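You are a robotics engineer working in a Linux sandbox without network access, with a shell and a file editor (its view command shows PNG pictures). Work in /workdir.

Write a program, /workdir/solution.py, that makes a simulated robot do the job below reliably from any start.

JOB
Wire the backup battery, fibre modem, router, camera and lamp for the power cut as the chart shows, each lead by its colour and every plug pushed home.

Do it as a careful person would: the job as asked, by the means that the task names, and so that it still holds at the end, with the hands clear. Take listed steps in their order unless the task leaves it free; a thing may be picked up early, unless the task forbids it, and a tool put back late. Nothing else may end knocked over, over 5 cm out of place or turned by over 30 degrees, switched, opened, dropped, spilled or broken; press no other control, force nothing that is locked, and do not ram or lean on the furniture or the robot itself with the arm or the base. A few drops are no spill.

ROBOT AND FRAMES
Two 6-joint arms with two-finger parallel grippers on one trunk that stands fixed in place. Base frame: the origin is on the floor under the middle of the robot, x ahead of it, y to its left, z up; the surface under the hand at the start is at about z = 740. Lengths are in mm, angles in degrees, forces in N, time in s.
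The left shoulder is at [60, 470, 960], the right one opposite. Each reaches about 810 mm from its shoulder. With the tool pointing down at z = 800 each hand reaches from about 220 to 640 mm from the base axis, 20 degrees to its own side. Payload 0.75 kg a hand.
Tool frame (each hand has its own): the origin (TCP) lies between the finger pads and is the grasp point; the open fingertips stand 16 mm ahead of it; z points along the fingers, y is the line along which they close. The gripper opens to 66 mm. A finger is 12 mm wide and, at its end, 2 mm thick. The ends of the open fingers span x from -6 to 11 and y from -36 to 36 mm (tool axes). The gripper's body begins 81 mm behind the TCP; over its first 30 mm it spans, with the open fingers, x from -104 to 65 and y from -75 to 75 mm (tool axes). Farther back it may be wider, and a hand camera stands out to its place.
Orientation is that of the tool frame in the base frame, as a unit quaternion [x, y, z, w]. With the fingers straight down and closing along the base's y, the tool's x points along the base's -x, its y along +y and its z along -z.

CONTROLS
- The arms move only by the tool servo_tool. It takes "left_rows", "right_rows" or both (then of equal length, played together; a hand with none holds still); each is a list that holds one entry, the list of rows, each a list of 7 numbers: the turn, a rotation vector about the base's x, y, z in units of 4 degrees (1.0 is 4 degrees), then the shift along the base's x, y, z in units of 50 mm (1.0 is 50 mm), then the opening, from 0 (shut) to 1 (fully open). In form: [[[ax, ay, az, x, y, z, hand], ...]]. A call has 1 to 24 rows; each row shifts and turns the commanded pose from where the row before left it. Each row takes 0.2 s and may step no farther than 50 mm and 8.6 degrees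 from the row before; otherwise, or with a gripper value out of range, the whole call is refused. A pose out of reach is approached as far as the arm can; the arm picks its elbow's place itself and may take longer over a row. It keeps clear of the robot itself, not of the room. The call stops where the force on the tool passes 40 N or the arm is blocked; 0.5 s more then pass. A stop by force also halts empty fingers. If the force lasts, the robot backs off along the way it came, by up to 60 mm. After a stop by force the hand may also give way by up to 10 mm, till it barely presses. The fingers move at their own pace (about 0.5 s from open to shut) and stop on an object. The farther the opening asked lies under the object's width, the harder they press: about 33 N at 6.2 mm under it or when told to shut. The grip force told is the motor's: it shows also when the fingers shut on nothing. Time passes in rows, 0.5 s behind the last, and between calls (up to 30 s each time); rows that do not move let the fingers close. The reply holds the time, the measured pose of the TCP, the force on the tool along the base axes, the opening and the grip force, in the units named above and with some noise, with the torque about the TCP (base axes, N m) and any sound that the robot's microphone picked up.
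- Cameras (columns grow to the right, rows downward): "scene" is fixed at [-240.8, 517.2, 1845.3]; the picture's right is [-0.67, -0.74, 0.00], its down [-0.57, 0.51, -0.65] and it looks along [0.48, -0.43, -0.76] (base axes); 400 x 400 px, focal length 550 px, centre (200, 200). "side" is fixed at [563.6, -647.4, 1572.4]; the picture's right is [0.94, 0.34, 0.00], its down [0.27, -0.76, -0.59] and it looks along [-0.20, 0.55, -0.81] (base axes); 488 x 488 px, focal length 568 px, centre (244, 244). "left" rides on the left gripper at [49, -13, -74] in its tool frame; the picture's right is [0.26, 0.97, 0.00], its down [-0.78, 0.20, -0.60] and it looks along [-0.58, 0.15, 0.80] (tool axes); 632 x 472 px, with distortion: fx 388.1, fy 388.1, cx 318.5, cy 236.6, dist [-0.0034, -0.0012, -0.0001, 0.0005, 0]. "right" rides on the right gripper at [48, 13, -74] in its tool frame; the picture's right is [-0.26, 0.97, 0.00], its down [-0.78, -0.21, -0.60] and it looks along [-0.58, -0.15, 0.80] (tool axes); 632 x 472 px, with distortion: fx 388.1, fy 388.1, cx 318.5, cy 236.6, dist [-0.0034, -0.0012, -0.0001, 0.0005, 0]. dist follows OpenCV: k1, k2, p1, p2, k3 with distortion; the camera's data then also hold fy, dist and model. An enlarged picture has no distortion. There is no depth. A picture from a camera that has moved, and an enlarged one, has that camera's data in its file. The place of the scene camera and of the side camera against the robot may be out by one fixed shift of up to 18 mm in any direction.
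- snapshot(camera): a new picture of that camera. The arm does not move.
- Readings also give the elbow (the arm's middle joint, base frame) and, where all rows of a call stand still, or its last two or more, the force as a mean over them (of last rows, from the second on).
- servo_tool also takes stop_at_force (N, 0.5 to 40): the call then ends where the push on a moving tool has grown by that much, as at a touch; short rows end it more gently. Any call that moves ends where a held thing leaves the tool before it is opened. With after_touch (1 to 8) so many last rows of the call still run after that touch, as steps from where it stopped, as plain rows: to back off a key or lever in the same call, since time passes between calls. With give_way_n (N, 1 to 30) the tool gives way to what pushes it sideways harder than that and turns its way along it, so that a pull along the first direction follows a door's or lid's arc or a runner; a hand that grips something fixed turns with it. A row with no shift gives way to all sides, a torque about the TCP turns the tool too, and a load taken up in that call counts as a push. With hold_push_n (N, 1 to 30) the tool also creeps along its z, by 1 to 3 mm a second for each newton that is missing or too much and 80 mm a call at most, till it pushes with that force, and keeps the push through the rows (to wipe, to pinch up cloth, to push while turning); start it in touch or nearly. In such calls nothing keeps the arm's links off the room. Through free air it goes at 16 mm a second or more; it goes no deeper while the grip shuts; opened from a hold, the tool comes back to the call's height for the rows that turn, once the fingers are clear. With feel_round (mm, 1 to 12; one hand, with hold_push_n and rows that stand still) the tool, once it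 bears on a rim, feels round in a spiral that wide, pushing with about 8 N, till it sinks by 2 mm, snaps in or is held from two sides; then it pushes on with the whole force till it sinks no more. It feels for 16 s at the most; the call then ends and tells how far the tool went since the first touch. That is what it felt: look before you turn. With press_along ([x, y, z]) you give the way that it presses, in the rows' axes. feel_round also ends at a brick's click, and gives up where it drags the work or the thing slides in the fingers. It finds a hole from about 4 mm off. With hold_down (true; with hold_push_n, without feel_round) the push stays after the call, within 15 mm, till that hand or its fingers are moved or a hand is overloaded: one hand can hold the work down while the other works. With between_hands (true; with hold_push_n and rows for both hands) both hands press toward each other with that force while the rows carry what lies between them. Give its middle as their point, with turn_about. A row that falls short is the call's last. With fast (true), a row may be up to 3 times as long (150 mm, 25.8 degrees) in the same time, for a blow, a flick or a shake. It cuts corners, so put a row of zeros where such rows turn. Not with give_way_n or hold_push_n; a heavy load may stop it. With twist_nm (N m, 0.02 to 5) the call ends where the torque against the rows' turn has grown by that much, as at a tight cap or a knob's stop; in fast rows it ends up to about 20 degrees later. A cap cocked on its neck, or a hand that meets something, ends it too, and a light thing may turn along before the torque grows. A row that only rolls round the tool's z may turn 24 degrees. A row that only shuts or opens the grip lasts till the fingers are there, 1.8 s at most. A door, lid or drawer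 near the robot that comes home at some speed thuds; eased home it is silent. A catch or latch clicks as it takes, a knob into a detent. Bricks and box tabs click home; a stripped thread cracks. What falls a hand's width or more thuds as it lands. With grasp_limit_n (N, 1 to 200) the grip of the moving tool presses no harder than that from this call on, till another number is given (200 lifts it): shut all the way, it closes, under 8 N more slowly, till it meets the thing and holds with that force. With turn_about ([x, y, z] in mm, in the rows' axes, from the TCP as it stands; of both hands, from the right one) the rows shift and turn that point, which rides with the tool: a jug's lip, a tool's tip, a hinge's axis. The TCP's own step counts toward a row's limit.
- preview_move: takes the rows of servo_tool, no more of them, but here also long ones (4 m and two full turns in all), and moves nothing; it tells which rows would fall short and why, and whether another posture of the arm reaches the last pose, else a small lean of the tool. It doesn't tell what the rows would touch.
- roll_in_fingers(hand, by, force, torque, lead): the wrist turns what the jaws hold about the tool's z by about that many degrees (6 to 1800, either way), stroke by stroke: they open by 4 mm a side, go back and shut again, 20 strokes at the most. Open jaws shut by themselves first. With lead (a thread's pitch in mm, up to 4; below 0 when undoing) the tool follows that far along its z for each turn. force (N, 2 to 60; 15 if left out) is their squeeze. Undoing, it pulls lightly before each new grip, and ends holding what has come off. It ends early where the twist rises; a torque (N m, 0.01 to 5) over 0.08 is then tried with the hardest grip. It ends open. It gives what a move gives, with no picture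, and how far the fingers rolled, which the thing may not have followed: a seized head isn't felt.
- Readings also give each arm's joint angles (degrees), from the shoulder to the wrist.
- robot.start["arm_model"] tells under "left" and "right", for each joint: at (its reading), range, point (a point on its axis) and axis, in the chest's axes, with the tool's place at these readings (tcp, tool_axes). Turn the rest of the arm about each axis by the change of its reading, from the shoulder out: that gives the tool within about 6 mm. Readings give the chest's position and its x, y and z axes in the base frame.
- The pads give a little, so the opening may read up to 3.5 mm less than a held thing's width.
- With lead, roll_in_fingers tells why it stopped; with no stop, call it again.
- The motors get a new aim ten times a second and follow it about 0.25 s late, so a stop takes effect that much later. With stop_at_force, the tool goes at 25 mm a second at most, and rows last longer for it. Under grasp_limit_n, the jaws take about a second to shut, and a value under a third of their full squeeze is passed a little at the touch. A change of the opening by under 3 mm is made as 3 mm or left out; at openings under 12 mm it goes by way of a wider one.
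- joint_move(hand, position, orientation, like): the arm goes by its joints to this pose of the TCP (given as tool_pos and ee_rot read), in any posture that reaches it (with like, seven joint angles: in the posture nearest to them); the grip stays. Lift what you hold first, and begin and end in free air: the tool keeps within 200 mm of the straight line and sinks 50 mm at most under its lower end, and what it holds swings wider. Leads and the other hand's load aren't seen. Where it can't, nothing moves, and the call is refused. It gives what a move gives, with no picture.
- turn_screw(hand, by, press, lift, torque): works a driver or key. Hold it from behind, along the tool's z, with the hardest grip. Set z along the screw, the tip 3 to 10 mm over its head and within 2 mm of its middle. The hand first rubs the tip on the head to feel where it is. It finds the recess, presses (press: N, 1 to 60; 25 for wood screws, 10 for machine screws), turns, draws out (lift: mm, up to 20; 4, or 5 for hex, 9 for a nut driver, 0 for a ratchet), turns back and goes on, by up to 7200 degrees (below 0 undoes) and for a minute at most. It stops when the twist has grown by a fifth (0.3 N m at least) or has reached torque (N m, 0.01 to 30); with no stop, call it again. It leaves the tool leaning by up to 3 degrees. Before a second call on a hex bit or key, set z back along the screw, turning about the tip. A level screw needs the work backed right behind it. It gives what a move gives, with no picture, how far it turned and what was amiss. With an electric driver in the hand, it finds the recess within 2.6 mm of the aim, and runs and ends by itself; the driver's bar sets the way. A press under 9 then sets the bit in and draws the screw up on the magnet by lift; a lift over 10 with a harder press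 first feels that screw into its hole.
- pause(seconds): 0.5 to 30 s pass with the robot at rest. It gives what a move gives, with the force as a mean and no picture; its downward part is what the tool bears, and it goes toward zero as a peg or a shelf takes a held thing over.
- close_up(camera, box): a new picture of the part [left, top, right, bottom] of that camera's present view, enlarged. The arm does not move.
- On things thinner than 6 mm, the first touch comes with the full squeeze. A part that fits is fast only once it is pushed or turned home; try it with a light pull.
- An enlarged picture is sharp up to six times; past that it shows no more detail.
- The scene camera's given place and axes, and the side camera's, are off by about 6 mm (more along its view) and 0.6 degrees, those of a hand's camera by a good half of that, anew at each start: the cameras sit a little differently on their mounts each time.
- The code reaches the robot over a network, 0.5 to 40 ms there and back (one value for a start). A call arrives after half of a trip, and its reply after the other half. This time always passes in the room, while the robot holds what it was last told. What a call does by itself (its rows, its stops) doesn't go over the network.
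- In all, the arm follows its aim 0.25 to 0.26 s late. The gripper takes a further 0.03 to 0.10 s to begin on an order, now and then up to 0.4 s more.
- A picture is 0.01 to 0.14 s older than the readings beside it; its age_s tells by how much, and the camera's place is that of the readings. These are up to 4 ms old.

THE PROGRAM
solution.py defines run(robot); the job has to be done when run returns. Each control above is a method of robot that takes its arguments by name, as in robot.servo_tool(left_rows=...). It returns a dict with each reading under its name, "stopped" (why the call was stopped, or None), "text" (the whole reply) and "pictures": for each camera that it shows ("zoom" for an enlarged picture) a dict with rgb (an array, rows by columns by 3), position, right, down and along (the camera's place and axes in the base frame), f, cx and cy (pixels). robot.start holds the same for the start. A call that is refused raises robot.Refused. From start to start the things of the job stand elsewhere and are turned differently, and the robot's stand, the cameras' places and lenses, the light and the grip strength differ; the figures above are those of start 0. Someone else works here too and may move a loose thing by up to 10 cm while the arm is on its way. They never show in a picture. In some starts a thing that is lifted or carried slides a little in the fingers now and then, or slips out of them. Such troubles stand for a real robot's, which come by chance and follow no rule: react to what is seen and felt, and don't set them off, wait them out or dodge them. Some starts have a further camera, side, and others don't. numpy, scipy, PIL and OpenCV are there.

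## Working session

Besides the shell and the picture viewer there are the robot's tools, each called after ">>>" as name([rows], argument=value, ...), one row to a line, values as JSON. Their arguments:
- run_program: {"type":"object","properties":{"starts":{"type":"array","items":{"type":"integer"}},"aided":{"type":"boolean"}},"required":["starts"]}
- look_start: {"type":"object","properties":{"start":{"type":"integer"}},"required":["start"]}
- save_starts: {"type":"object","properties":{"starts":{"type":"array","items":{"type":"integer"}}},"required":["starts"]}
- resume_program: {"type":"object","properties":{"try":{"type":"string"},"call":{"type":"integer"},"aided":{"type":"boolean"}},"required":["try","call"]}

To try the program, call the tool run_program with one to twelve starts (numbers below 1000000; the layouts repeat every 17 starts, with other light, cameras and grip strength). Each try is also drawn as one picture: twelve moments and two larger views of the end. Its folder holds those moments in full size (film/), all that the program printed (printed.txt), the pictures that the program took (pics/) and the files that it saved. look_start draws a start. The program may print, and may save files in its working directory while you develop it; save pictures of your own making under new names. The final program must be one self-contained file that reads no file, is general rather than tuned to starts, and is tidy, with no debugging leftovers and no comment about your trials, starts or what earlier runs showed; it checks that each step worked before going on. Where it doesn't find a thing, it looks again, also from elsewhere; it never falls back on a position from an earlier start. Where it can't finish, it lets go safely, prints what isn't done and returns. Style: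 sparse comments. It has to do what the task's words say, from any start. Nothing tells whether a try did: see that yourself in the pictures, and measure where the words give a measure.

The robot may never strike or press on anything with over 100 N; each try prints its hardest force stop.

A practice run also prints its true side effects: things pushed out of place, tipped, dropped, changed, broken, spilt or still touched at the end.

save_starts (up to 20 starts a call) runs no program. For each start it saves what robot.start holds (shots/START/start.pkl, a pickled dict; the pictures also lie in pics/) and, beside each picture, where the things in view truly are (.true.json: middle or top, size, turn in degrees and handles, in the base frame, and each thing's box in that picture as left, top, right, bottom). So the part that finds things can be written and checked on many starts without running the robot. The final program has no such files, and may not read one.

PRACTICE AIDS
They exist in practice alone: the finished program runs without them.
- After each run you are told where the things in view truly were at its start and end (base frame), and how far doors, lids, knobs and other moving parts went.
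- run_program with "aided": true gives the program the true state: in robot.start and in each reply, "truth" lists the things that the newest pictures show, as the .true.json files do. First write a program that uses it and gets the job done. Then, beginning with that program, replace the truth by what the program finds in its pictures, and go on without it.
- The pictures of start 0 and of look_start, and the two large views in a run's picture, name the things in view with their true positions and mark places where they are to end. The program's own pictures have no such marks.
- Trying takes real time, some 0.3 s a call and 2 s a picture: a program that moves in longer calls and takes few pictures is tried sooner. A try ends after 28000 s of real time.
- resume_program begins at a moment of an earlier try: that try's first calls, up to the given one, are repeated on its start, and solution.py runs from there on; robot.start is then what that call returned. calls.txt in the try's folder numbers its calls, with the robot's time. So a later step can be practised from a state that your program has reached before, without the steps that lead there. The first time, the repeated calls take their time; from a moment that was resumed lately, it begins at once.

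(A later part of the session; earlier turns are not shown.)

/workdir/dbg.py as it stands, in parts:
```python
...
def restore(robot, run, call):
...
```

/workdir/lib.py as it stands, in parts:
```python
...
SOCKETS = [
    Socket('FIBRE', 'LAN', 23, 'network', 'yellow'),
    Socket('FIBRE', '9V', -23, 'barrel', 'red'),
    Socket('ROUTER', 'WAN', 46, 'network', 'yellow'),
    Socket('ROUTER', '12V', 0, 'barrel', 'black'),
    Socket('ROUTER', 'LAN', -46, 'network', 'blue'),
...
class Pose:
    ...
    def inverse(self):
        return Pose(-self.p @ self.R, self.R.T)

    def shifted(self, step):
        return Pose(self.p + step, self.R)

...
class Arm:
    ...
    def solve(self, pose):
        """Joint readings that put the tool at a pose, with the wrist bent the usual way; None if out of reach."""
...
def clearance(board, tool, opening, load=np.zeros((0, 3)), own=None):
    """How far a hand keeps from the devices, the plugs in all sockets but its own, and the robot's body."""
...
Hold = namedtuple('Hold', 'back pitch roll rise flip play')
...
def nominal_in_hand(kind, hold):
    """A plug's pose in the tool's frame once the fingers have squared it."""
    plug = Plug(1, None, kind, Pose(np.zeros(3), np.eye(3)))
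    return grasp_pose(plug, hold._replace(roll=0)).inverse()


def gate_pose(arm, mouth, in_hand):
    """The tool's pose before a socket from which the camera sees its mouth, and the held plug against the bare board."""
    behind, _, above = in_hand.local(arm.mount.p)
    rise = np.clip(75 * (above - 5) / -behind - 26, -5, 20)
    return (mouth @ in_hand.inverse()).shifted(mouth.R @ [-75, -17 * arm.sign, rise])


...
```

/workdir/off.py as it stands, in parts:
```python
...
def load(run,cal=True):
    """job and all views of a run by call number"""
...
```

```bash
cd /workdir && cat src/g_job.py; cat dbg.py; cat exp/full.py; cat build.py
```

```text
SURVEY_SHIFTS = [(0, 0), (45, 65), (-60, -45), (20, -30), (-30, 30)]
AIM_SHIFTS = [(0, .15), (0, .8), (0, -.5), (.6, .3), (-.6, .3), (0, 1.3)]
PUSH_FORCES = [1.5, 3, 5, 7, 9, *range(12, 35, 2)]
# how far ahead of its far plug and how high a lead is held while it is laid down, as shares of its length, and the pitch
LAYING_ARC = [(.06, .97, 70), (.35, .86, 55), (.62, .66, 40), (.82, .4, 22)]
HOME_GAP = 2.2
MOST_STEPS = 70


class Job:
    def __init__(self, robot):
        self.robot = robot
        self.arms = [Arm(robot, side) for side in ('left', 'right')]
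        self.board, self.active = Board(self.arms), self.arms[1]
        self.planner, self.plan, self.unchecked = Planner(self.board), None, []
        self.engaged, self.touched, self.fruitless = False, False, 0

    def travel(self, arm, goal, margin=12., step=35.):
        """Moves through free air, by a detour up and away from the board if the straight way is not clear."""
        def room(tool):
            return clearance(self.board, tool, max(arm.opening, arm.width), arm.load)

        self.use(arm)
        start = arm.tool()
        margin, lowest = min(margin, room(start) - 2, room(goal) - 2), min(start.p[2], goal.p[2]) - 12
        for back, up in ((0, 0), (40, 10), (0, 50), (80, 30), (50, 90), (-40, 50), (110, 70), (0, 140), (90, 160)):
            aside = self.board.pose.R @ [-back, 0, up]
            detour = [pose.shifted(aside) for pose in (start, goal) if back + up and arm.slack(pose.shifted(aside)) > 0]
            path = arm.route(detour + [goal], step)
            if all(tool.p[2] > lowest and room(tool) > margin for tool in map(arm.tool, path)):
                return arm.follow(path)
        raise Trouble(f'no clear way for the {arm.side} arm')

    def park(self, arm):
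        arm.opening, rest = FULL_OPENING, Pose([300, 350 * arm.sign, NOMINAL_TABLE + 240], hand_axes(0, 0))
        if self.board.pose is None:
            arm.move(rest)
        else:
            self.travel(arm, rest)

    def use(self, arm):
        if self.active is not arm:
            self.park(self.active)
            self.active = arm

    def find_board(self, arm):
        self.use(arm)
        for y, x, pitch in ((150, 270, 15), (80, 270, 15), (220, 270, 15), (120, 330, 15), (20, 250, 12), (150, 230, 5), (-40, 270, 12)):
            arm.move(Pose([x, y * arm.sign, NOMINAL_TABLE + 165], hand_axes(-10 * arm.sign, pitch)))
            view = arm.look()
            if self.board.find(view):
                return view
        raise Trouble(f'the {arm.side} camera does not find the devices')

    def calibration_poses(self, arm, count):
        """Safe poses that look at the sockets, with joint angles as different as can be."""
        random, poses = np.random.default_rng(0), []
        for y, distance, yaw, pitch, roll in random.uniform((-60, 140, -55, -10, -35), (300, 260, 55, 40, 35), (900, 5)):
            axes = self.board.pose.R @ hand_axes(yaw, pitch, roll)
            pose = arm.aim(self.board.pose([0, y * arm.sign, SOCKET_HEIGHT]), distance, axes, 6)
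            sight = self.board.pose.R.T @ pose.R @ arm.mount.R[:, 2]
            if (sight[0] > .6 and sight[2] < -.25 and pose.p[1] * arm.sign > -60 and pose.p[0] > 230 and arm.slack(pose) > 8
                    and pose(hand_points(FULL_OPENING))[:, 2].min() > NOMINAL_TABLE + 50 and clearance(self.board, pose, FULL_OPENING) > 35):
                poses.append(pose)
        angles = np.array([arm.solve(pose) for pose in poses]) * [1.5, 2, 1.5, .7, 1.5, .7]
        chosen = [np.linalg.norm(angles - angles.mean(0), axis=1).argmin()]
        while len(chosen) < count:
            chosen.append(np.linalg.norm(angles[:, None] - angles[chosen], axis=2).min(1).argmax())
        order = [chosen.pop(0)]
        while chosen:
            order.append(chosen.pop(np.linalg.norm(angles[chosen] - angles[order[-1]], axis=1).argmin()))
        return [poses[k] for k in order]

    def calibrate(self, arm):
        views = [self.find_board(arm)]
        for pose in self.calibration_poses(arm, 14):
            self.travel(arm, pose, 25)
            views.append(arm.look())
            self.board.observe(views[-1], 16)
            self.board.adjust()
        for view in views:
            view.update()
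            self.board.observe(view, 4)
        self.board.adjust()
        print('rms', np.sqrt(np.mean(self.board.fit.fun[:-52] ** 2)) * .5, len(self.board.sightings), self.board.state)  #D

    def viewpoint(self, target, distance, arms, yaw=0., pitch=-20.):
        """The arm and pose nearest to a wish from which the camera looks down on a target."""
        options = [(abs(turned) / 10 + abs(raised) / 5 + abs(rolled) / 4 + farther * 30 + 2 * (arm is not self.active), arm,
                    arm.aim(target, distance * (1 + farther), hand_axes(yaw + turned, pitch + raised, rolled)))
                   for turned in (0, -15, 15, -30, 30, -50, 50, -90, 90) for raised in (0, 10, 20, 32) for rolled in (0, -15, 15)
                   for farther in (0, .25) for arm in arms]
        best = np.inf, None, None
        for cost, arm, pose in sorted(options, key=lambda option: option[0]):
            if cost >= best[0]:
                break
            slack = arm.slack(pose)
            if (slack > 2 and cost + max(0, 12 - slack) < best[0] and clearance(self.board, pose, FULL_OPENING) > 12
                    and pose(hand_points(FULL_OPENING))[:, 2].min() > self.board.pose.p[2] + 55):
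                best = cost + max(0, 12 - slack), arm, pose
        return best[1:] if best[1] else None

    def look_from(self, station, points=None):
        """Takes a picture from a viewpoint, enlarged to the points if there are any."""
        if station is None:
            raise Trouble('a place cannot be looked at')
        arm, pose = station
        self.use(arm)
        arm.opening = FULL_OPENING
        self.travel(arm, pose, step=42)
        arm.resync()
        return arm.look() if points is None else arm.zoom(points)

    def survey(self, shift):
        """Maps the table in front of the board."""
        stations = [self.viewpoint(self.board.pose([shift[0] - 125, y + shift[1], 0]), 270, self.arms) for y in range(-410, 401, 135)]
        stations = sorted(filter(None, stations), key=lambda station: abs(station[1].p[1]) if station[0] is self.active else 2000 - abs(station[1].p[1]))
        grid = self.board.pose(zone_grid(0))
        whole, nearest = np.full(grid.shape[:2], UNSEEN, np.int8), np.full(grid.shape[:2], np.inf)
        for station in stations:
            view = self.look_from(station)
            labels, distance = label_table(view, self.board), np.linalg.norm(grid - view.camera.p, axis=-1)
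            better = (labels != UNSEEN) & (distance < nearest)
            whole[better], nearest[better] = labels[better], distance[better]
        self.planner.labels = whole
        show_map(self)  #D

    def inspect(self, plan):
        """Looks at a plug from close above, if need be from several sides. Returns the picture and a plan that is based on it."""
        arm, expected = plan.arm, plan.plug
        best, plug = None, expected._replace(score=.33)
        for turned, arms in ((0, [arm]), (70, [arm]), (-70, [arm]), (0, self.arms)):
            station = self.viewpoint(expected.pose([-12, 0, 0]), 160, arms, expected.pose.yaw + plan.hold.flip + turned)
            if station and plug.score < .55:
                view = self.look_from(station, expected.pose(corners((-58, 32, -35, 35, 0, 0))))
                found = find_plugs(label_table(view, self.board, 2.5), plug.colour, self.board)
                for guess in [near for near in found if np.linalg.norm(near.pose.p - expected.pose.p) < 30][:1] + [expected]:
                    fitted = fit_plug([view], guess._replace(kind=plug.kind), np.array([3, 3, 1.5, 3, 3, 8]), (6, 4, 2.5, 1.5, .8))
                    if fitted.score > plug.score + .05:
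                        best, plug = view, fitted
        if best is None:
            raise Trouble(f'the {plug.colour} plug is no longer where it was')
        labels = label_table(best, self.board)
        self.planner.labels = np.where(labels == UNSEEN, self.planner.labels, labels)
        plan = self.planner.revised(plan, plug)
        if plan is None:
            raise Trouble(f'there is no room to take the {plug.colour} plug')
        return best, plan

    def close_look(self, arm, plug):
        length = KINDS[plug.kind].body[0]
        return arm.zoom(plug.pose(corners((-length - 14, 12, -13, 13, -10, 10))))

    def close_on(self, plan):
        """Goes down round a plug and shuts. Returns the plug's pose in the tool's frame."""
        arm, plug, tool = plan.arm, plan.plug, grasp_pose(plan.plug, plan.hold)
        self.engaged = self.touched = True
        arm.move(backed_off(tool, 21))
        arm.glide(FINGERTIP, tool(FINGERTIP), tool.R[:, 2], (15, 10, 6, 3.5, 1.5, 0))
        print('   at grasp', tool.local(arm.tool()(FINGERTIP)) - FINGERTIP, np.degrees(turn_between(tool.R, arm.tool().R)))  #D
        arm.grip(0)
        width = held_width(plug.kind, plan.hold)
        print('   grip', arm.width, width)  #D
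        flat = width > 6 and not KINDS[plug.kind].round
        if not max(width - (2.2 if flat else 3.6), 1.2) < arm.width < width + 1.5:
            raise Trouble(f'the fingers did not shut on the sides of the {plug.colour} plug')
        lying = arm.tool().inverse() @ plug.pose
        forward, across = unit(lying.R[:, 0] * [1, 0, 1]), np.array([0, np.sign(lying.R[1, 1]), 0])
        in_hand = Pose(lying.p * [1, 0, 1], np.transpose([forward, across, np.cross(forward, across)]))
        arm.load = in_hand(corners((0, KINDS[plug.kind].tip[0], -6, 6, -4, 4)))
        return in_hand

    def pick(self, plan, above):
        arm, plug, hold = plan.arm, plan.plug, plan.hold
        arm.opening = opening_for(plug.kind, hold)
        self.travel(arm, backed_off(grasp_pose(plug, hold), 30))
        views = [above] * (above.arm is arm) + [self.close_look(arm, plug)]
        plug = fit_plug(views, plug, np.array([2, 2, 2 if above.arm is arm else .7, 4, 5, 4]))
        if plug.score < .25:
            raise Trouble(f'the {plug.colour} plug is not where it was')
        in_hand = self.close_on(plan._replace(plug=plug))
        print('   plug at', self.board.pose.local(plug.pose.p), 'in hand', in_hand.p)  #D
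        raised = backed_off(arm.tool(), 30)
        arm.move(raised, raised.shifted(UP * 30), step=15)
        return in_hand

    def dangle(self, arm, in_hand, point, yaw, pitch, step):
        """Moves as near as can be to a wish for where a held plug's cable starts to hang and how the plug points."""
        changes = itertools.product((0, 30, -30), range(0, 330, 20), (0, -15, 15, -30, 30, -50, 50, -80, 80), (0, -15, 15, -30, 30, 45))
        for dx, dy, turned, raised in sorted(changes, key=lambda change: np.abs(change) @ (1 / np.array([8, 12, 3, 10]))):
            cable = self.board.pose @ Pose(np.add(point, [dx, dy * arm.sign, 0]), heading(yaw + turned, pitch + raised))
            tool = cable @ Pose([50, 0, 0], np.eye(3)) @ in_hand.inverse()
            if arm.slack(tool) > 7 and clearance(self.board, tool, arm.width) > 20:
                print('   dangle', np.round(point), round(yaw), pitch, (dx, dy, turned, raised))  #D
                return self.travel(arm, tool, step=step)
        raise Trouble(f'the {arm.side} arm cannot lift the lead clear')

    def lay_out(self, plan, in_hand):
        """Draws a lead up and out from under all others, and lays it on top of them without a twist."""
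        arm, length = plan.arm, LEAD_LENGTHS[plan.plug.colour] - 45
        start, foot, spot = (self.board.pose.inverse() @ pose for pose in (plan.plug.pose, plan.foot, plan.spot))
        below, inward = np.array([np.clip(start.p[0] - 30, -190, -140), start.p[1], 0]), -90 * arm.sign
        for height, share, pitch in ((170, .15, 20), (length - 90, .4, 45), (length + 50, .6, 60)):
            yaw = np.clip(start.yaw, -90, 90) * (1 - share) + inward * share
            self.dangle(arm, in_hand, below + UP * height, yaw, pitch, 20)
        self.dangle(arm, in_hand, foot.p + UP * (length + 45), inward, 70, 15)
        self.robot.pause(seconds=4)
        way = spot.p - foot.p
        for ahead, height, pitch in LAYING_ARC:
            point = foot.p + unit(way) * min(ahead * length, np.linalg.norm(way) + 20) + UP * height * length
            self.dangle(arm, in_hand, point, inward, pitch, 14)

    def carry(self, plan, in_hand):
        """Carries a plug toward its socket, over the other leads as far as its cable allows."""
        arm, mate = plan.arm, mate_of(plan.socket)
        start, gate = arm.tool(), gate_pose(arm, self.board.mouth(plan.socket), in_hand)
        for share in (.1, .5, .9):
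            tool = start.toward(gate, share)
            tail = tool(in_hand([-35, 0, 0])) - self.board.mouth(mate)([-35, 0, 0])
            room = np.sqrt(max((LEAD_LENGTHS[plan.plug.colour] - 105) ** 2 - tail[:2] @ tail[:2], 0))
            tool = tool.shifted(UP * max((min(room, 130) if mate in self.board.filled else 60) - tail[2], 0))
            if arm.slack(tool) > 3 and clearance(self.board, tool, arm.width, arm.load) > 15:
                self.travel(arm, tool, step=25)

    def let_go(self, arm):
        arm.grip(max(arm.opening, arm.width + 14))
        arm.load, self.engaged, tool = np.zeros((0, 3)), False, arm.tool()
        for away in (backed_off(tool, 38), backed_off(tool, 25), tool.shifted(UP * 30)):
            if arm.slack(away) > 0:
                return arm.move(away, step=14)

    def lay_down(self, plan):
        arm, tool = plan.arm, grasp_pose(plan.plug._replace(pose=plan.spot), plan.hold)
        self.travel(arm, backed_off(tool, 30).shifted(UP * 30), step=25)
        arm.move(backed_off(tool, 21), step=15)
        arm.glide(FINGERTIP, tool(FINGERTIP), tool.R[:, 2], (13, 7, 3, .5))
        self.let_go(arm)

    def free_hand(self):
        """After a failed step, lays down what is carried and takes the fingers clear."""
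        arm = self.active
        depth, _, height = self.board.pose.local(arm.tool()(FINGERTIP))
        if self.engaged and len(arm.load) and arm.width > 1.2 and depth < -35 and height > 12:
            plans = (self.planner.put_at([self.plan], spot) for _, spot in self.planner.spots(self.plan.plug, self.plan.socket))
            for plan in itertools.islice(filter(None, plans), 1):
                try:
                    self.lay_down(plan)
                except Trouble as trouble:
                    print(trouble)
        if self.engaged:
            self.let_go(arm)

    def line_up(self, plan, in_hand):
        """Brings a held plug before its socket and measures both. Returns the socket's pose and the plug's in the hand."""
        arm, mouth = plan.arm, self.board.mouth(plan.socket)
        self.travel(arm, gate_pose(arm, mouth, in_hand), step=25)
        held = plan.plug._replace(pose=arm.tool() @ in_hand)
< truncated lines 260-293 >
...turn mouth.local(arm.tool()(tip))[0]

    def push_home(self, plan, mouth, in_hand, lead):
        """Pushes harder and harder till the plug is heard to snap in, then eases off. Tells whether it did."""
        arm, length = plan.arm, KINDS[plan.socket.kind].tip[0]
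        arm.heard_snap = False
        try:
            for force in PUSH_FORCES:
                depth = self.press(plan, mouth, in_hand, lead, force)
                on_rim = force >= 12 and depth < .17 * length
                if arm.heard_snap or on_rim or depth > length + 3 or np.linalg.norm(arm.force) > 35:
                    break
            for more in (12, 22):
                if not arm.heard_snap and .4 * length < depth < length + 3:
                    depth = self.press(plan, mouth, in_hand, lead, force + more, capped=False)
        except Trouble as trouble:
            print(trouble)
        self.press(plan, mouth, in_hand, lead, 0)
        return arm.heard_snap

    def pull_out(self, plan, mouth, in_hand):
        """Pulls harder and harder till the held plug is clear of its socket."""
        for force in range(4, 46, 3):
            if self.press(plan, mouth, in_hand, plan.arm.sag, -force) < -2:
                return plan.arm.move((mouth @ in_hand.inverse()).shifted(mouth.R[:, 0] * -55), step=15)
        raise Trouble(f'the {plan.plug.colour} plug does not come out')

    def plug_in(self, plan, in_hand):
        """Lines a plug up and pushes it home; after each miss it is measured anew and aimed a little differently."""
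        for shift in AIM_SHIFTS:
            mouth, in_hand = self.line_up(plan, in_hand)
            mouth = mouth.shifted(mouth.R @ [0, *shift])
            checkpoint(self, plan=plan, mouth=mouth, in_hand=in_hand)  #D
            self.unchecked += [plan.socket] * (plan.socket not in self.unchecked)
            if self.push_home(plan, mouth, in_hand, self.approach(plan, mouth, in_hand)):
                self.board.filled.add(plan.socket)
                return self.let_go(plan.arm)
            self.pull_out(plan, mouth, in_hand)
        raise Trouble(f'the {plan.plug.colour} plug does not go in')

    def grip_in_socket(self, plan):
        self.use(plan.arm)
        self.board.filled.discard(plan.socket)
        self.unchecked.append(plan.socket)
        plan.arm.opening = opening_for(plan.plug.kind, plan.hold)
        self.travel(plan.arm, backed_off(grasp_pose(plan.plug, plan.hold), 35))
        return self.close_on(plan)

    def reseat(self, plug, socket):
        """Takes hold of a plug that is only part way in and pushes it on, or else plugs it in anew."""
        self.plan = plan = cheapest(self.planner.regrips(plug, socket))
        if plan is None:
            raise Trouble(f'there is no room to take the {plug.colour} plug')
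        mouth, in_hand = self.board.mouth(socket), self.grip_in_socket(plan)
        if self.push_home(plan, mouth, in_hand, plan.arm.sag):
            self.board.filled.add(socket)
            return self.let_go(plan.arm)
        self.pull_out(plan, mouth, in_hand)
        self.plug_in(plan, in_hand)

    def plug_at(self, socket):
        """The plug in a socket as seen from above, or None if there is none."""
        mouth = self.board.mouth(socket)
        for yaw, pitch in ((0, -10), (30, 0), (-30, 0)):
            station = self.viewpoint(mouth([-12, 0, 0]), 150, self.arms, yaw, pitch)
            view = self.look_from(station, mouth(corners((-42, 12, -13, 13, -10, 10))))
            guesses = [Plug(0, socket.colour, socket.kind, mouth.shifted(mouth.R[:, 0] * -out)) for out in (0, 6)]
            plug = max((fit_plug([view], guess, SEATED_SPREAD, (5, 3, 1.5, .8)) for guess in guesses), key=lambda fit: fit.score)
            if plug.score > .35:
                return plug
        return None

    def check(self, socket):
        """Looks whether a socket's plug is home, and pushes it on if it stands out."""
        plug = self.plug_at(socket)
        print('   gap', plug and -self.board.mouth(socket).local(plug.pose.p)[0], socket.device, socket.label)  #D
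        if plug is None:
            self.board.filled.discard(socket)
        elif self.board.mouth(socket).local(plug.pose.p)[0] < -HOME_GAP:
            self.reseat(plug, socket)
        else:
            self.board.filled.add(socket)

    def take(self):
        """Takes hold of the planned plug, on the table or in its socket. Returns its pose in the tool's frame."""
        if self.plan.socket in self.board.filled:
            print('PLAN', self.robot.calls, self.plan.socket, round(self.plan.cost), self.plan.arm.side, tuple(self.plan.hold), 'UNPLUG', self.board.pose.local(self.plan.spot.p), self.board.pose.local(self.plan.foot.p))  #D
            in_hand = self.grip_in_socket(self.plan)
            self.pull_out(self.plan, self.board.mouth(self.plan.socket), in_hand)
            return in_hand
        above, self.plan = self.inspect(self.plan)
        print('PLAN', self.robot.calls, self.plan.socket, round(self.plan.cost), self.plan.arm.side, tuple(self.plan.hold), self.plan.spot and self.board.pose.local(self.plan.spot.p), *([self.board.pose.local(self.plan.foot.p), 'LAY'] if self.plan.foot else []))  #D
        return self.pick(self.plan, above)

    def next_step(self):
        """Maps the table, then takes one plug to its socket, or it or its whole lead to a better place."""
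        self.survey(SURVEY_SHIFTS[self.fruitless % len(SURVEY_SHIFTS)])
        checkpoint(self)  #D
        self.fruitless += 1
        self.plan = self.planner.next_plan()
        if self.plan is None:
            raise Trouble('no loose plug can be taken')
        in_hand, self.fruitless = self.take(), 0
        plan, colour = self.plan, self.plan.plug.colour
        if plan.foot:
            self.lay_out(plan, in_hand)
            self.lay_down(plan)
            self.planner.on_top, self.planner.strikes[colour] = colour, 0
        elif plan.spot:
            self.lay_down(plan)
        else:
            self.carry(plan, in_hand)
            self.plug_in(plan, in_hand)
            self.planner.strikes[colour] = 0

    def wire(self):
        """Works till every plug has been seen at home with nothing touched since, or till no more headway is made."""
        for _ in range(5 * MOST_STEPS):
            complete = len(self.board.filled) == len(SOCKETS)
            weary = self.fruitless > 15 or self.planner.steps.total() >= MOST_STEPS
            if self.touched and (complete or weary or self.fruitless > 3 or any(arm.heard_pop for arm in self.arms)):
                self.unchecked, self.touched = SOCKETS[::self.active.sign], False
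                for arm in self.arms:
                    arm.heard_pop = False
            if not self.unchecked and (complete or weary):
                return
            try:
                self.free_hand()
                self.plan = None
                if self.unchecked:
                    self.check(self.unchecked.pop(0))
                else:
                    self.next_step()
            except (Trouble, self.robot.Refused) as trouble:
                print('TROUBLE', self.robot.calls, end=' ')  #D
                print(trouble)
                self.planner.setbacks += [self.plan] if self.plan else []

    def finish(self):
        for step in (self.free_hand, lambda: self.park(self.active)):
            try:
                step()
            except (Trouble, self.robot.Refused) as trouble:
                print(trouble)
        for socket in SOCKETS:
            if socket not in self.board.filled or socket in self.unchecked:
                print(f'not done: the {socket.colour} plug for {socket.device} {socket.label}')


def run(robot):
    job = Job(robot)
    try:
        for arm in job.arms:
            job.calibrate(arm)
    except (Trouble, robot.Refused) as trouble:
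        print(f'nothing is wired: {trouble}')
        return
    pickle.dump(dict(state=job.board.state, errors=[a.errors for a in job.arms]), open('cal.pkl', 'wb'))  #D
    job.wire()
    job.finish()
import pickle, time, os, sys
np.set_printoptions(precision=2, suppress=True, linewidth=190)
LOG = []
CALL_CAP = 1900


def note(arm, reply):
    extra = [l for l in reply['text'].split('\n') if not l.startswith(('left_', 'right_', 'chest', 'clock', 'stops so far')) and 'joints allow' not in l]
    if extra or reply['stopped']:
        print('  NOTE', getattr(arm.robot, 'calls', 0), reply['clock'], reply['stopped'], extra)
    LOG.append(('move', getattr(arm.robot, 'calls', 0), arm.side, arm.command.copy(), arm.q.copy(), arm.sag.copy(), arm.force.copy(), arm.width))


class Recorder:
    def __init__(self, robot):
        self.inner, self.start, self.calls, self.record, self.truth = robot, robot.start, 0, [], robot.start.get('truth')
        self.Refused = robot.Refused

    def __getattr__(self, name):
        if name.startswith('__') or name == 'inner':
        def call(**kw):
            self.calls += 1
            if self.calls > CALL_CAP: raise RuntimeError('call cap')
            reply = getattr(self.inner, name)(**kw)
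            light = dict(reply)
            if 'pictures' in light:
                light['pictures'] = {k: dict({a: b for a, b in v.items() if a != 'rgb'}, png=cv2.imencode('.png', np.ascontiguousarray(v['rgb']), [cv2.IMWRITE_PNG_COMPRESSION, 1])[1]) for k, v in reply['pictures'].items()}
            if reply.get('truth'):
                self.truth = reply['truth']
            self.record.append((self.calls, name, kw, light))
            return reply
        return call

    def save(self):
        pickle.dump(dict(start=self.start, record=self.record, log=LOG), open('log.pkl', 'wb'))
        ims = [im for f in FITS for im in f]
        for k in range(0, len(ims), 16):
            page = (ims[k:k + 16] + [np.zeros_like(ims[0])] * 16)[:16]
            cv2.imwrite(f'fits{k // 16}.jpg', np.vstack([np.hstack(page[i:i + 4]) for i in range(0, 16, 4)]))


FITS = []


def show_fit(views, plug, change, edges):
    print(f'   fit {views[-1].call} v{len(views)} {plug.colour} {plug.kind} {plug.score:.2f}', change)
    ims = []
    for v, e in zip(views, edges):
        pts, n, scale = outline(v, plug.pose, plug.kind); u = v.pixels(plug.pose(pts)); c = v.pixels(plug.pose([-13, 0, 0]))
        k = 7 / scale; M = np.array([[-k, 0, 160 + k * c[0]], [0, -k, 140 + k * c[1]]])
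        im = cv2.warpAffine((255 * (v.rgb / 255.) ** .7).astype('u1')[..., ::-1].copy(), M, (320, 280), flags=cv2.INTER_LINEAR)
        for p in u @ M[:, :2].T + M[:, 2]: cv2.circle(im, tuple((p * 8).astype(int)), 5, (255, 0, 255), -1, cv2.LINE_AA, 3)
        for p in e[2] @ M[:, :2].T + M[:, 2]: cv2.circle(im, tuple((p * 8).astype(int)), 5, (255, 255, 0), -1, cv2.LINE_AA, 3)
        cv2.putText(im, f'{v.call} {plug.kind} {plug.score:.2f}', (3, 14), 0, .5, (255, 255, 255)); ims.append(im)
    FITS.append(ims)


def checkpoint(job, **more):
    robot = job.robot
    views, job.board.sightings, fit = job.board.sightings, [], job.board.__dict__.pop('fit', None)
    job.__dict__.pop('views', None)
    state = dict(job={k: v for k, v in job.__dict__.items() if k not in ('robot', 'arms', 'board', 'planner')}, state=job.board.state, more=more, filled=job.board.filled,
                 planner=dict(labels=job.planner.labels, setbacks=job.planner.setbacks, steps=dict(job.planner.steps), strikes=dict(job.planner.strikes), on_top=job.planner.on_top),
                 arms=[{k: v for k, v in a.__dict__.items() if k != 'robot'} for a in job.arms])
    job.board.sightings = views
    pickle.dump(flatten(state, job), open(f'ck{robot.calls}.pkl', 'wb')); print('CHECKPOINT', robot.calls)


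def flatten(x, job):
    if isinstance(x, Pose): return ('@Pose', x.p, x.R)
    if isinstance(x, Arm): return ('@Arm', job.arms.index(x))
    if hasattr(x, '_fields'): return ('@' + type(x).__name__, *[flatten(v, job) for v in x])
    if isinstance(x, dict): return ('@dict', [(flatten(k, job), flatten(v, job)) for k, v in x.items()])
    if isinstance(x, set): return ('@set', [flatten(v, job) for v in x])
    if isinstance(x, (list, tuple)): return type(x)(flatten(v, job) for v in x)
    return x


def unflatten(x, job):
    if isinstance(x, tuple) and x and isinstance(x[0], str) and x[0].startswith('@'):
        if x[0] == '@Arm': return job.arms[x[1]]
        if x[0] == '@dict': return {unflatten(k, job): unflatten(v, job) for k, v in x[1]}
        if x[0] == '@set': return {unflatten(v, job) for v in x[1]}
        return globals()[x[0][1:]](*[unflatten(v, job) for v in x[1:]])
    if isinstance(x, (list, tuple)): return type(x)(unflatten(v, job) for v in x)
    return x


def restore(robot, run, call):
    start = robot.start
    robot.start = pickle.load(open(f'/workdir/runs/{run}/log.pkl', 'rb'))['start']
    job = Job(robot); robot.calls = call
    state = unflatten(pickle.load(open(f'/workdir/runs/{run}/ck{call}.pkl', 'rb')), job)
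    job.__dict__.update(state['job']); job.board.set_state(state['state'])
    for a, d in zip(job.arms, state['arms']): a.__dict__.update(d)
    job.board.filled = state.get('filled', job.board.filled)
    if 'planner' in state:
        job.planner.__dict__.update(state['planner']); job.planner.steps, job.planner.strikes = Counter(job.planner.steps), Counter(job.planner.strikes)
    else:
        job.planner.labels = job.__dict__.pop('labels')[12:, :910]
    return job, state['more']


PAL = np.array([(0, 255, 255), (0, 0, 255), (0, 0, 0), (255, 80, 0), (255, 255, 255), (0, 200, 0), (90, 90, 90), (40, 70, 110), (60, 100, 150)], 'u1')


def show_map(job):
    im = PAL[job.planner.labels][::-1, ::-1].copy(); cv2.putText(im, str(job.robot.calls), (3, 280), 0, .6, (255, 255, 255))
    cv2.imwrite(f'map{job.robot.calls:04d}.png', im)
plain_run = run


def run(robot):
    import traceback
    robot = Recorder(robot); t = time.time()
    sys.stdout = open('dbg.txt', 'w', buffering=1)
    try:
        plain_run(robot)
    except Exception:
        print(traceback.format_exc())
    finally:
        print('time', time.time() - t, robot.calls); robot.save(); sys.stdout.flush()


plain_calibrate = Job.calibrate


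def calibrate_and_chart(job, arm):
    plain_calibrate(job, arm)
    if arm.side == 'left':
        job.travel(arm, Pose([300, 130, 930], hand_axes(-10, 25)))
        cv2.imwrite('chart.png', arm.zoom(job.board.pose([[150, -150, 130], [150, 150, 330], [150, 150, 130], [150, -150, 330]])).rgb[..., ::-1])


Job.calibrate = calibrate_and_chart
#!/usr/bin/env python3
# build.py final | dev [extra files]
import sys,glob,re
mode=sys.argv[1]
text=''.join(open(f).read() for f in sorted(glob.glob('/workdir/src/*.py')))
if mode=='final':
    text=''.join(l for l in text.splitlines(True) if not l.rstrip().endswith('#D'))
else:
    text+='\n\n'+open('/workdir/dbg.py').read()
    for f in sys.argv[2:]: text+='\n\n'+open(f).read()
open('/workdir/lib.py' if mode=='lib' else '/workdir/solution.py','w').write(text)
```

```bash
cd /workdir && sed -n 255,296p src/g_job.py; cat t33.py; cat t32.py; cat sm.py; cat ed.py
```

```text
    def line_up(self, plan, in_hand):
        """Brings a held plug before its socket and measures both. Returns the socket's pose and the plug's in the hand."""
        arm, mouth = plan.arm, self.board.mouth(plan.socket)
        self.travel(arm, gate_pose(arm, mouth, in_hand), step=25)
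        held = plan.plug._replace(pose=arm.tool() @ in_hand)
        view = arm.zoom(np.vstack([held.pose(corners((-36, 10, -12, 12, -9, 9))), mouth(corners((0, 0, -14, 14, -10, 12)))]))
        held = fit_held(view, held)
        print('   held', round(held.score, 2), in_hand.local(view.tool.local(held.pose.p)), np.degrees(turn_between(np.eye(3), in_hand.R.T @ view.tool.R.T @ held.pose.R)))  #D
        in_hand = view.tool.inverse() @ held.pose
        if held.score < .2 or arm.width < 5 or clearance(self.board, mouth @ in_hand.inverse(), arm.width) < -1:
            raise Trouble(f'the {held.colour} plug has slipped')
        place = match_socket(view, plan.socket, mouth, 3)
        print('   socket', None if place is None else mouth.local(place), arm.width)  #D
        return mouth if place is None else Pose(place, mouth.R), in_hand

    def approach(self, plan, mouth, in_hand):
        """Steers a held plug's tip into the socket's mouth. Returns by how much the command leads the joints in free air."""
        arm, length, axis = plan.arm, KINDS[plan.socket.kind].tip[0], mouth.R[:, 0]
        tip, home = in_hand([length, 0, 0]), mouth @ in_hand.inverse()
        for _ in range(3):
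            arm.move(home.shifted(-axis * (length + 45)), step=20)
            arm.move(home.shifted(-axis * (length + 22)), step=10)
            error = arm.glide(tip, mouth.p, axis, (15, 10, 7, 4.8, 3.2, 1.7))
            print('   settled', error, mouth.local(arm.tool()(tip)), np.degrees(turn_between(home.R, arm.tool().R)))  #D
            if error < .9:
                break
        lead = arm.command - arm.q
        arm.glide(tip, mouth.p, axis, (0, -1.5, -3))
        return lead

    def press(self, plan, mouth, in_hand, lead, force, capped=True):
        """Presses a held plug along its socket's axis, or pulls if the force is negative. Returns how deep its tip is."""
        arm, axis = plan.arm, mouth.R[:, 0]
        tip = in_hand([KINDS[plan.socket.kind].tip[0], 0, 0])
        ahead = mouth.local(arm.tool()(in_hand.p))[0] + np.sign(force)
        command = arm.joints_for((mouth @ in_hand.inverse()).shifted(axis * ahead)) + lead + arm.bend(tip, axis, force, capped)
        arm.send([(arm.command + command) / 2, command, command] if capped else [command, arm.command])
        print('   push', force, mouth.local(arm.tool()(tip)), np.degrees(turn_between(mouth.R, (arm.tool() @ in_hand).R)), arm.force, arm.width)  #D
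        return mouth.local(arm.tool()(tip))[0]

    def push_home(self, plan, mouth, in_hand, lead):
        """Pushes harder and harder till the plug is heard to snap in, then eases off. Tells whether it did."""
from off import *
import glob
class R:
    start=None; calls=0
for run in ['021_start28','019_start11','021_start30','021_start31','021_start27']:
    ck=sorted(int(f.split('ck')[-1][:-4]) for f in glob.glob(f'runs/{run}/ck*.pkl'))[0]
    job,_=restore(R(),run,ck); pl=job.planner; arm=job.arms[1]; print(run,job.board.state[:2].round())
    for socket in SOCKETS[-2:]:
      for back in (12,16):
        s=''
        for pitch in (0,5,10,15,20,25,30,35,40):
            mouth,ih=job.board.mouth(socket),nominal_in_hand(socket.kind,Hold(back,pitch,0,.7,0,6)); home=mouth@ih.inverse()
            ways=[home,home.shifted(mouth.R[:,0]*-52),gate_pose(arm,mouth,ih)]
            s+=f' | {pitch}: '+','.join('%.0f'%arm.slack(w) for w in ways)+' c%.0f'%min(clearance(job.board,w,19) for w in ways)
        print(' ',socket.device[:3],back,s)
from off import *
import glob,io,contextlib
class R:
    start=None; calls=0
    def pause(s,**k): pass
for run in sys.argv[1:]:
    ck=sorted(int(f.split('ck')[-1][:-4]) for f in glob.glob(f'runs/{run}/ck*.pkl'))[0]
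    job,_=restore(R(),run,ck); pl=job.planner; B=job.board.pose; print(run,job.board.state[:2].round())
    for colour in COLOURS:
        buf=io.StringIO(); t=time.time()
        with contextlib.redirect_stdout(buf): plan=pl.plan_for(colour)
        t=time.time()-t; pairs=pl.pairs(colour)
        s=f'  {colour[:3]} n{len(pairs)} free{int(len(pairs)==2 and pl.unbroken([p for p,_ in pairs]))} t{t:.0f} '
        if not plan: print(s,None); continue
        s+=f'c{plan.cost:.0f} {plan.arm.side[0]} {plan.socket.device[:3]} '+','.join(map(str,plan.hold))
        if plan.spot: s+=f' spot {B.local(plan.spot.p)[:2].round()} {plan.spot.yaw:.0f}'
        if plan.foot:
            s+=f' foot {B.local(plan.foot.p)[:2].round()}'
            arm=plan.arm; ih=nominal_in_hand(plan.plug.kind,plan.hold); arm.width=12; worst=[0]
            arm.q=arm.joints_for(grasp_pose(plan.plug,plan.hold).shifted(UP*60))
            def follow(path,arm=arm):
                T=[arm.tool(q) for q in path]; a,b=T[0].p,T[-1].p; d=unit(b-a)
                worst[0]=max(worst[0],max(np.linalg.norm(np.cross(t.p-a,d)) for t in T)); arm.q=path[-1]
            arm.follow=follow; job.active=arm; buf=io.StringIO()
            try:
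                with contextlib.redirect_stdout(buf): job.lay_out(plan,ih)
                ch=np.abs([eval(l[l.index('('):]) for l in buf.getvalue().splitlines()])
                s+=f' up{ch[:3].max(0)} down{ch[3:].max(0)} off{worst[0]:.0f}'
            except Trouble as e: s+=f' FAIL {e}'
        print(s)
import sys,re,glob
# compact: one line per plan; -a prints all, else only odd ones
ALL='-a' in sys.argv
runs=[r.split('/')[-1] for a in sys.argv[1:] if a!='-a' for r in sorted(glob.glob(f'runs/{a}*' if 'start' not in a else f'runs/{a}'),key=lambda r:int(r.split('start')[1]))]
f=lambda l:[float(x) for x in re.findall(r'-?\d+\.?\d*(?:e-?\d+)?',l)]
for run in runs:
    out=''; push=[]; lines=[]; order=''; gaps=[]; last=None
    def fp():
        global push,out
        if push:
            P=[f(l) for l in push]; L=P[-2] if len(P)>1 else P[-1]
            out+=' F%d x%.1f'%(L[0],L[1]); push=[]
    def flush():
        global out
        fp()
        odd=any(k in out for k in('!!','RELAY','heard','None','held','OUT','RESYNC')) or len(re.findall(r' h\d',out))>1
        if out and (ALL or odd): lines.append(out)
        out=''
    fit=None; tail=''
    for l in open(f'runs/{run}/dbg.txt'):
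        t=l.strip()
        if t.startswith('push'): push.append(l); continue
        if t.startswith('NOTE'):
            if 'snap' in l: out+='*'
            elif 'heard' in l: out+=' '+re.search(r'heard[^\']*',l).group(0)
            continue
        fp()
        if t.startswith('fit'):
            w=t.split(); s=float(w[5]); fit=(w[1],max(s,fit[1])) if fit and fit[0]==w[1] else (w[1],s); continue
        if t.startswith('PLAN'):
            flush(); m=re.search(r"PLAN (\d+) Socket\(device='(\w+)', label='([\w ]+)'.*colour='(\w+)'\) (\d+) (\w+) \((.*?)\) (.*)",t)
            out=f'{m[1]} {m[2][:3]} {m[4][:3]} c{m[5]} {m[6][0]} '+m[7].replace(' ','').replace(',0.7,0,',';')+('' if m[8]=='None' else ' RELAY')+' i%d'%(fit[1]*100)
            order+=m[4][0].upper() if m[4]=='blue' else m[4][0]
        elif t.startswith('TROUBLE'): out+=' !! '+t[8:70]; flush()
        elif t.startswith('time'): flush(); tail='t%d calls %s'%(float(t.split()[1]),t.split()[2])
        elif t.startswith(('Trace','nothing','not done','File')) or 'Error' in t: flush(); lines.append(t[:150])
        elif t.startswith('the '): out+=' held-up'
        elif t.startswith('resync'): out+=' RESYNC'
        elif t.startswith('held'): out+=' h%d'%(f(t)[0]*100)+(' roll%d'%f(t)[4] if abs(f(t)[4])>4 else '')
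        elif t.startswith('settled'): out+=' s%.1f'%f(t)[0]
        elif t.startswith('grip'): out+=' p%d g%.1f'%(fit[1]*100 if fit else 0,f(t)[0])
        elif t.startswith('gap'):
            if 'None' in t: out+=' None:'+''.join(t.split()[2:])
            else:
                gaps.append(f(t)[0])
                if gaps[-1]>2.2: out+=' OUT%.1f'%gaps[-1]
    flush()
    print('==',run,order,tail,'gaps %.1f..%.1f'%(min(gaps[-12:]),max(gaps[-12:])) if gaps else ''); 
    for l in lines: print('  ',l)
def sub(f,a,b):
    t=open(f).read(); assert t.count(a)==1,(f,a,t.count(a)); open(f,'w').write(t.replace(a,b))
def cut(f,a,b,new):
    t=open(f).read(); i=t.index(a); j=t.index(b,i) if b else len(t); open(f,'w').write(t[:i]+new+t[j:])
A,B,C,D,E,F,G=[f'/workdir/src/{n}.py' for n in 'a_base b_arm c_board d_space e_table f_plan g_job'.split()]
```

View /workdir/start0/pics/000_scene.png

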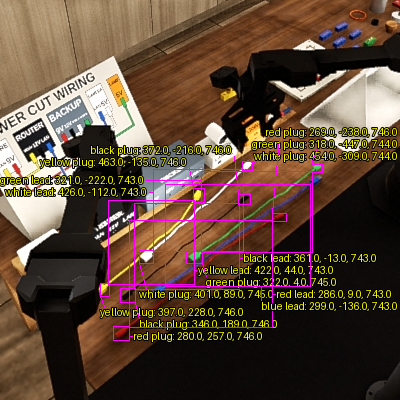

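View /workdir/start0/pics/000_side.png

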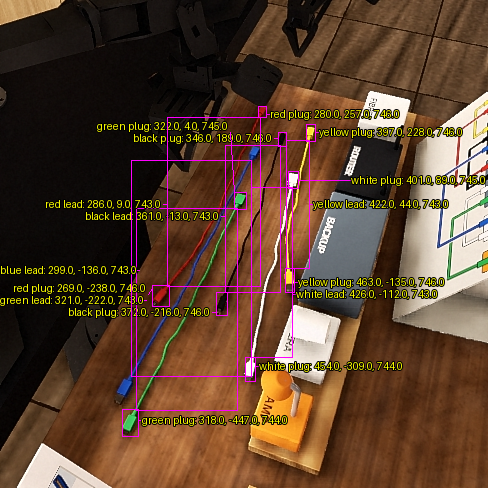

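```bash
cd /workdir && ./build.py lib && cat off.py && cat > t34.py <<'EOF'
from off import *
import glob
class R:
    start=None; calls=0
for run in ['019_start11','021_start28','021_start27']:
    ck=sorted(int(f.split('ck')[-1][:-4]) for f in glob.glob(f'runs/{run}/ck*.pkl'))[0]
    job,_=restore(R(),run,ck); pl=job.planner; arm=job.arms[1]; print(run,job.board.state[:5].round(1)); 
    print(np.degrees(arm.limits).T, np.degrees(arm.offset))
    socket=SOCKETS[-1]
    for pitch in (10,15,20,25,30,35):
        mouth,ih=job.board.mouth(socket),nominal_in_hand(socket.kind,Hold(12,pitch,0,.7,0,6)); home=mouth@ih.inverse()
        ways=[home,home.shifted(mouth.R[:,0]*-52),gate_pose(arm,mouth,ih)]
        print(pitch,[np.degrees(arm.solve(w)).round().tolist() if arm.solve(w) is not None else None for w in ways], clearance(job.board,home,19).round(1))
EOF
python3 t34.py; ls shots; python3 - <<'EOF'
import json,glob
for s in (11,):
    for f in glob.glob(f'/workdir/shots/{s}/pics/*side*.true.json')+glob.glob(f'/workdir/shots/{s}/pics/*scene*.true.json'):
        for t in json.load(open(f)) if isinstance(json.load(open(f)),list) else json.load(open(f)).values():
            print(t)
        break
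EOF
```

```text
from lib import *
import lib
class FR:
    def __init__(s,st): s.start=st
def load(run,cal=True):
    """job and all views of a run by call number"""
    L=pickle.load(open(f'runs/{run}/log.pkl','rb')); job=Job(FR(L['start']))
    if cal:
        C=pickle.load(open(f'runs/{run}/cal.pkl','rb')); job.board.set_state(C['state'])
        for a,e in zip(job.arms,C['errors']): a.set_errors(e)
    V={}
    import glob
    files=sorted(f for f in glob.glob(f'runs/{run}/pics/*.png') if not os.path.basename(f).startswith('000'))
    for n,name,kw,r in L['record']:
        if 'left_tool_pos' in r:
            for a in job.arms: a.read(r)
        if name in('snapshot','close_up') and kw['camera'] in('left','right'):
            a=job.arms[kw['camera']=='right']; key='zoom' if name=='close_up' else a.side
            p=dict(r['pictures'][key]); p['rgb']=cv2.imdecode(p['png'],1) if 'png' in p else cv2.imread(files.pop(0))[...,::-1]
            V[n]=View(a,p); V[n].call=n; V[n].width=a.width; V[n].truth=r.get('truth')
    return job,V,L
019_start11 [ 442.4 -144.5  736.7   -0.2    0. ]
[[-175. -104.    2. -175. -105. -175.]
 [ 175.   70.  178.  175.  126.  175.]] [-0.24  0.5   0.08 -0.42 -1.24  1.49]
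10 [[-2.0, 18.0, 124.0, 1.0, 29.0, -4.0], [-2.0, 12.0, 135.0, 1.0, 23.0, -4.0], [2.0, 5.0, 139.0, -0.0, 26.0, 1.0]] -13.4
15 [[-2.0, 17.0, 128.0, 2.0, 21.0, -5.0], [-2.0, 11.0, 139.0, 3.0, 16.0, -6.0], [2.0, 3.0, 143.0, -1.0, 19.0, 1.0]] -8.5
20 [[-2.0, 16.0, 132.0, 4.0, 13.0, -6.0], [-2.0, 10.0, 143.0, 7.0, 8.0, -10.0], [2.0, 2.0, 147.0, -3.0, 11.0, 4.0]] -3.7
25 [[-2.0, 15.0, 136.0, 13.0, 5.0, -16.0], [-2.0, 9.0, 147.0, 144.0, 3.0, -147.0], [2.0, 1.0, 151.0, -21.0, 4.0, 21.0]] 1.2
30 [[-2.0, 15.0, 139.0, 168.0, 6.0, -171.0], [-3.0, 10.0, 150.0, 173.0, 11.0, -177.0], [2.0, 4.0, 155.0, -172.0, 10.0, 173.0]] 5.5
35 [[-2.0, 15.0, 143.0, 175.0, 15.0, -178.0], [-3.0, 11.0, 153.0, 176.0, 21.0, -179.0], [2.0, 7.0, 158.0, -176.0, 22.0, 177.0]] 5.9
021_start28 [ 442.  -143.9  736.5   -0.3   -0. ]
[[-175. -104.    2. -175. -105. -175.]
 [ 175.   70.  178.  175.  126.  175.]] [-0.13  0.39  0.32 -0.42 -1.19  1.35]
10 [[-2.0, 18.0, 124.0, 1.0, 29.0, -3.0], [-2.0, 12.0, 135.0, 1.0, 24.0, -4.0], [2.0, 5.0, 139.0, -0.0, 26.0, 1.0]] -13.4
15 [[-2.0, 17.0, 128.0, 1.0, 21.0, -4.0], [-2.0, 10.0, 139.0, 2.0, 16.0, -5.0], [2.0, 3.0, 143.0, -1.0, 19.0, 2.0]] -8.5
20 [[-2.0, 15.0, 132.0, 3.0, 13.0, -5.0], [-2.0, 9.0, 143.0, 5.0, 8.0, -8.0], [2.0, 2.0, 147.0, -4.0, 12.0, 5.0]] -3.7
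25 [[-2.0, 15.0, 136.0, 10.0, 5.0, -12.0], [-2.0, 9.0, 146.0, 147.0, 3.0, -150.0], [2.0, 1.0, 151.0, -24.0, 4.0, 25.0]] 1.2
30 [[-2.0, 15.0, 139.0, 170.0, 6.0, -173.0], [-2.0, 9.0, 150.0, 174.0, 11.0, -177.0], [3.0, 3.0, 154.0, -170.0, 10.0, 172.0]] 5.5
35 [[-2.0, 15.0, 143.0, 176.0, 15.0, -179.0], [-3.0, 11.0, 153.0, 177.0, 21.0, -180.0], [3.0, 7.0, 158.0, -175.0, 22.0, 176.0]] 5.9
021_start27 [ 539.2 -146.   741.8   -0.3   -0.1]
[[-175. -104.    2. -175. -105. -175.]
 [ 175.   70.  178.  175.  126.  175.]] [-1.16 -0.28  0.08  2.28  0.81 -0.4 ]
10 [[-0.0, 31.0, 100.0, -2.0, 38.0, -1.0], [-0.0, 24.0, 113.0, -2.0, 32.0, -1.0], [2.0, 18.0, 118.0, -3.0, 33.0, 2.0]] -13.4
15 [[-0.0, 29.0, 105.0, -2.0, 31.0, -1.0], [-0.0, 22.0, 118.0, -2.0, 25.0, -1.0], [2.0, 16.0, 123.0, -3.0, 26.0, 3.0]] -8.5
20 [[-0.0, 27.0, 110.0, -1.0, 23.0, -1.0], [-0.0, 21.0, 122.0, -1.0, 17.0, -2.0], [3.0, 14.0, 127.0, -4.0, 18.0, 4.0]] -3.7
25 [[-0.0, 26.0, 114.0, -1.0, 15.0, -2.0], [-0.0, 20.0, 126.0, 1.0, 9.0, -4.0], [3.0, 14.0, 131.0, -7.0, 10.0, 6.0]] 1.2
30 [[-0.0, 25.0, 118.0, 2.0, 6.0, -5.0], [-1.0, 19.0, 130.0, 25.0, 1.0, -28.0], [3.0, 15.0, 135.0, -49.0, 1.0, 48.0]] 5.5
35 [[-0.0, 25.0, 122.0, 152.0, 1.0, -155.0], [-1.0, 19.0, 133.0, 172.0, 7.0, -175.0], [3.0, 16.0, 138.0, -174.0, 8.0, 174.0]] 5.9
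0
1
10
11
12
13
14
15
16
2
3
4
5
6
7
8
9
0.0
[{'name': 'yellow lead', 'centre': [390.0, -30.0, 744.0], 'corners': [[390.0, 133.0, 746.0], [390.0, 133.0, 746.0], [418.0, -189.0, 748.0], [418.0, -189.0, 748.0]], 'top_z': 749.0, 'box': [242, 246, 259, 368]}, {'name': 'yellow plug', 'centre': [392.0, 154.0, 746.0], 'size': [14.0, 12.0, 47.0], 'yaw': -5.0, 'tilt': 90, 'foot_top_z': [740.0, 752.0], 'box': [243, 368, 254, 395]}, {'name': 'yellow plug', 'centre': [425.0, -210.0, 747.0], 'size': [14.0, 12.0, 47.0], 'yaw': -160.0, 'tilt': 86, 'foot_top_z': [739.0, 754.0], 'box': [234, 234, 244, 248]}, {'name': 'white lead', 'centre': [403.0, -324.0, 743.0], 'corners': [[407.0, -141.0, 745.0], [396.0, -506.0, 744.0], [396.0, -506.0, 744.0], [407.0, -141.0, 745.0]], 'top_z': 745.0, 'box': [245, 176, 257, 261]}, {'name': 'white plug', 'centre': [407.0, -122.0, 745.0], 'size': [17.0, 10.0, 43.0], 'yaw': 1.0, 'tilt': 90, 'foot_top_z': [740.0, 750.0], 'box': [242, 261, 251, 276]}, {'name': 'white plug', 'centre': [396.0, -523.0, 744.0], 'size': [13.0, 9.0, 38.0], 'yaw': 179.0, 'tilt': 90, 'foot_top_z': [740.0, 749.0], 'box': [254, 169, 259, 177]}, {'name': 'black lead', 'centre': [309.0, -91.0, 746.0], 'corners': [[339.0, 87.0, 746.0], [325.0, -272.0, 746.0], [325.0, -272.0, 746.0], [339.0, 87.0, 746.0]], 'top_z': 749.0, 'box': [282, 226, 303, 347]}, {'name': 'black plug', 'centre': [345.0, 105.0, 746.0], 'size': [12.0, 12.0, 44.0], 'yaw': -19.0, 'tilt': 90, 'foot_top_z': [738.0, 754.0], 'box': [272, 347, 284, 368]}, {'name': 'black plug', 'centre': [329.0, -291.0, 746.0], 'size': [12.0, 12.0, 44.0], 'yaw': -168.0, 'tilt': 90, 'foot_top_z': [738.0, 754.0], 'box': [280, 219, 287, 227]}, {'name': 'green lead', 'centre': [305.0, -269.0, 743.0], 'corners': [[345.0, -66.0, 746.0], [269.0, -473.0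, 744.0], [269.0, -473.0, 744.0], [345.0, -66.0, 746.0]], 'top_z': 746.0, 'box': [277, 194, 305, 286]}, {'name': 'green plug', 'centre': [349.0, -47.0, 745.0], 'size': [17.0, 10.0, 43.0], 'yaw': -14.0, 'tilt': 89, 'foot_top_z': [740.0, 751.0], 'box': [269, 286, 281, 303]}, {'name': 'green plug', 'centre': [267.0, -490.0, 744.0], 'size': [13.0, 9.0, 38.0], 'yaw': 173.0, 'tilt': 90, 'foot_top_z': [740.0, 749.0]}, {'name': 'red lead', 'centre': [306.0, -36.0, 743.0], 'corners': [[265.0, 189.0, 746.0], [265.0, 189.0, 746.0], [358.0, -258.0, 746.0], [358.0, -258.0, 746.0]], 'top_z': 746.0, 'box': [270, 229, 334, 402]}, {'name': 'red plug', 'centre': [261.0, 209.0, 746.0], 'size': [12.0, 12.0, 44.0], 'yaw': 11.0, 'tilt': 90, 'foot_top_z': [740.0, 752.0], 'box': [332, 402, 345, 430]}, {'name': 'red plug', 'centre': [362.0, -278.0, 746.0], 'size': [12.0, 12.0, 44.0], 'yaw': -169.0, 'tilt': 90, 'foot_top_z': [740.0, 752.0], 'box': [265, 219, 272, 230]}, {'name': 'blue lead', 'centre': [293.0, -126.0, 744.0], 'corners': [[287.0, 122.0, 747.0], [287.0, 122.0, 747.0], [297.0, -374.0, 747.0], [297.0, -374.0, 747.0]], 'top_z': 748.0, 'box': [296, 204, 316, 365]}]
```

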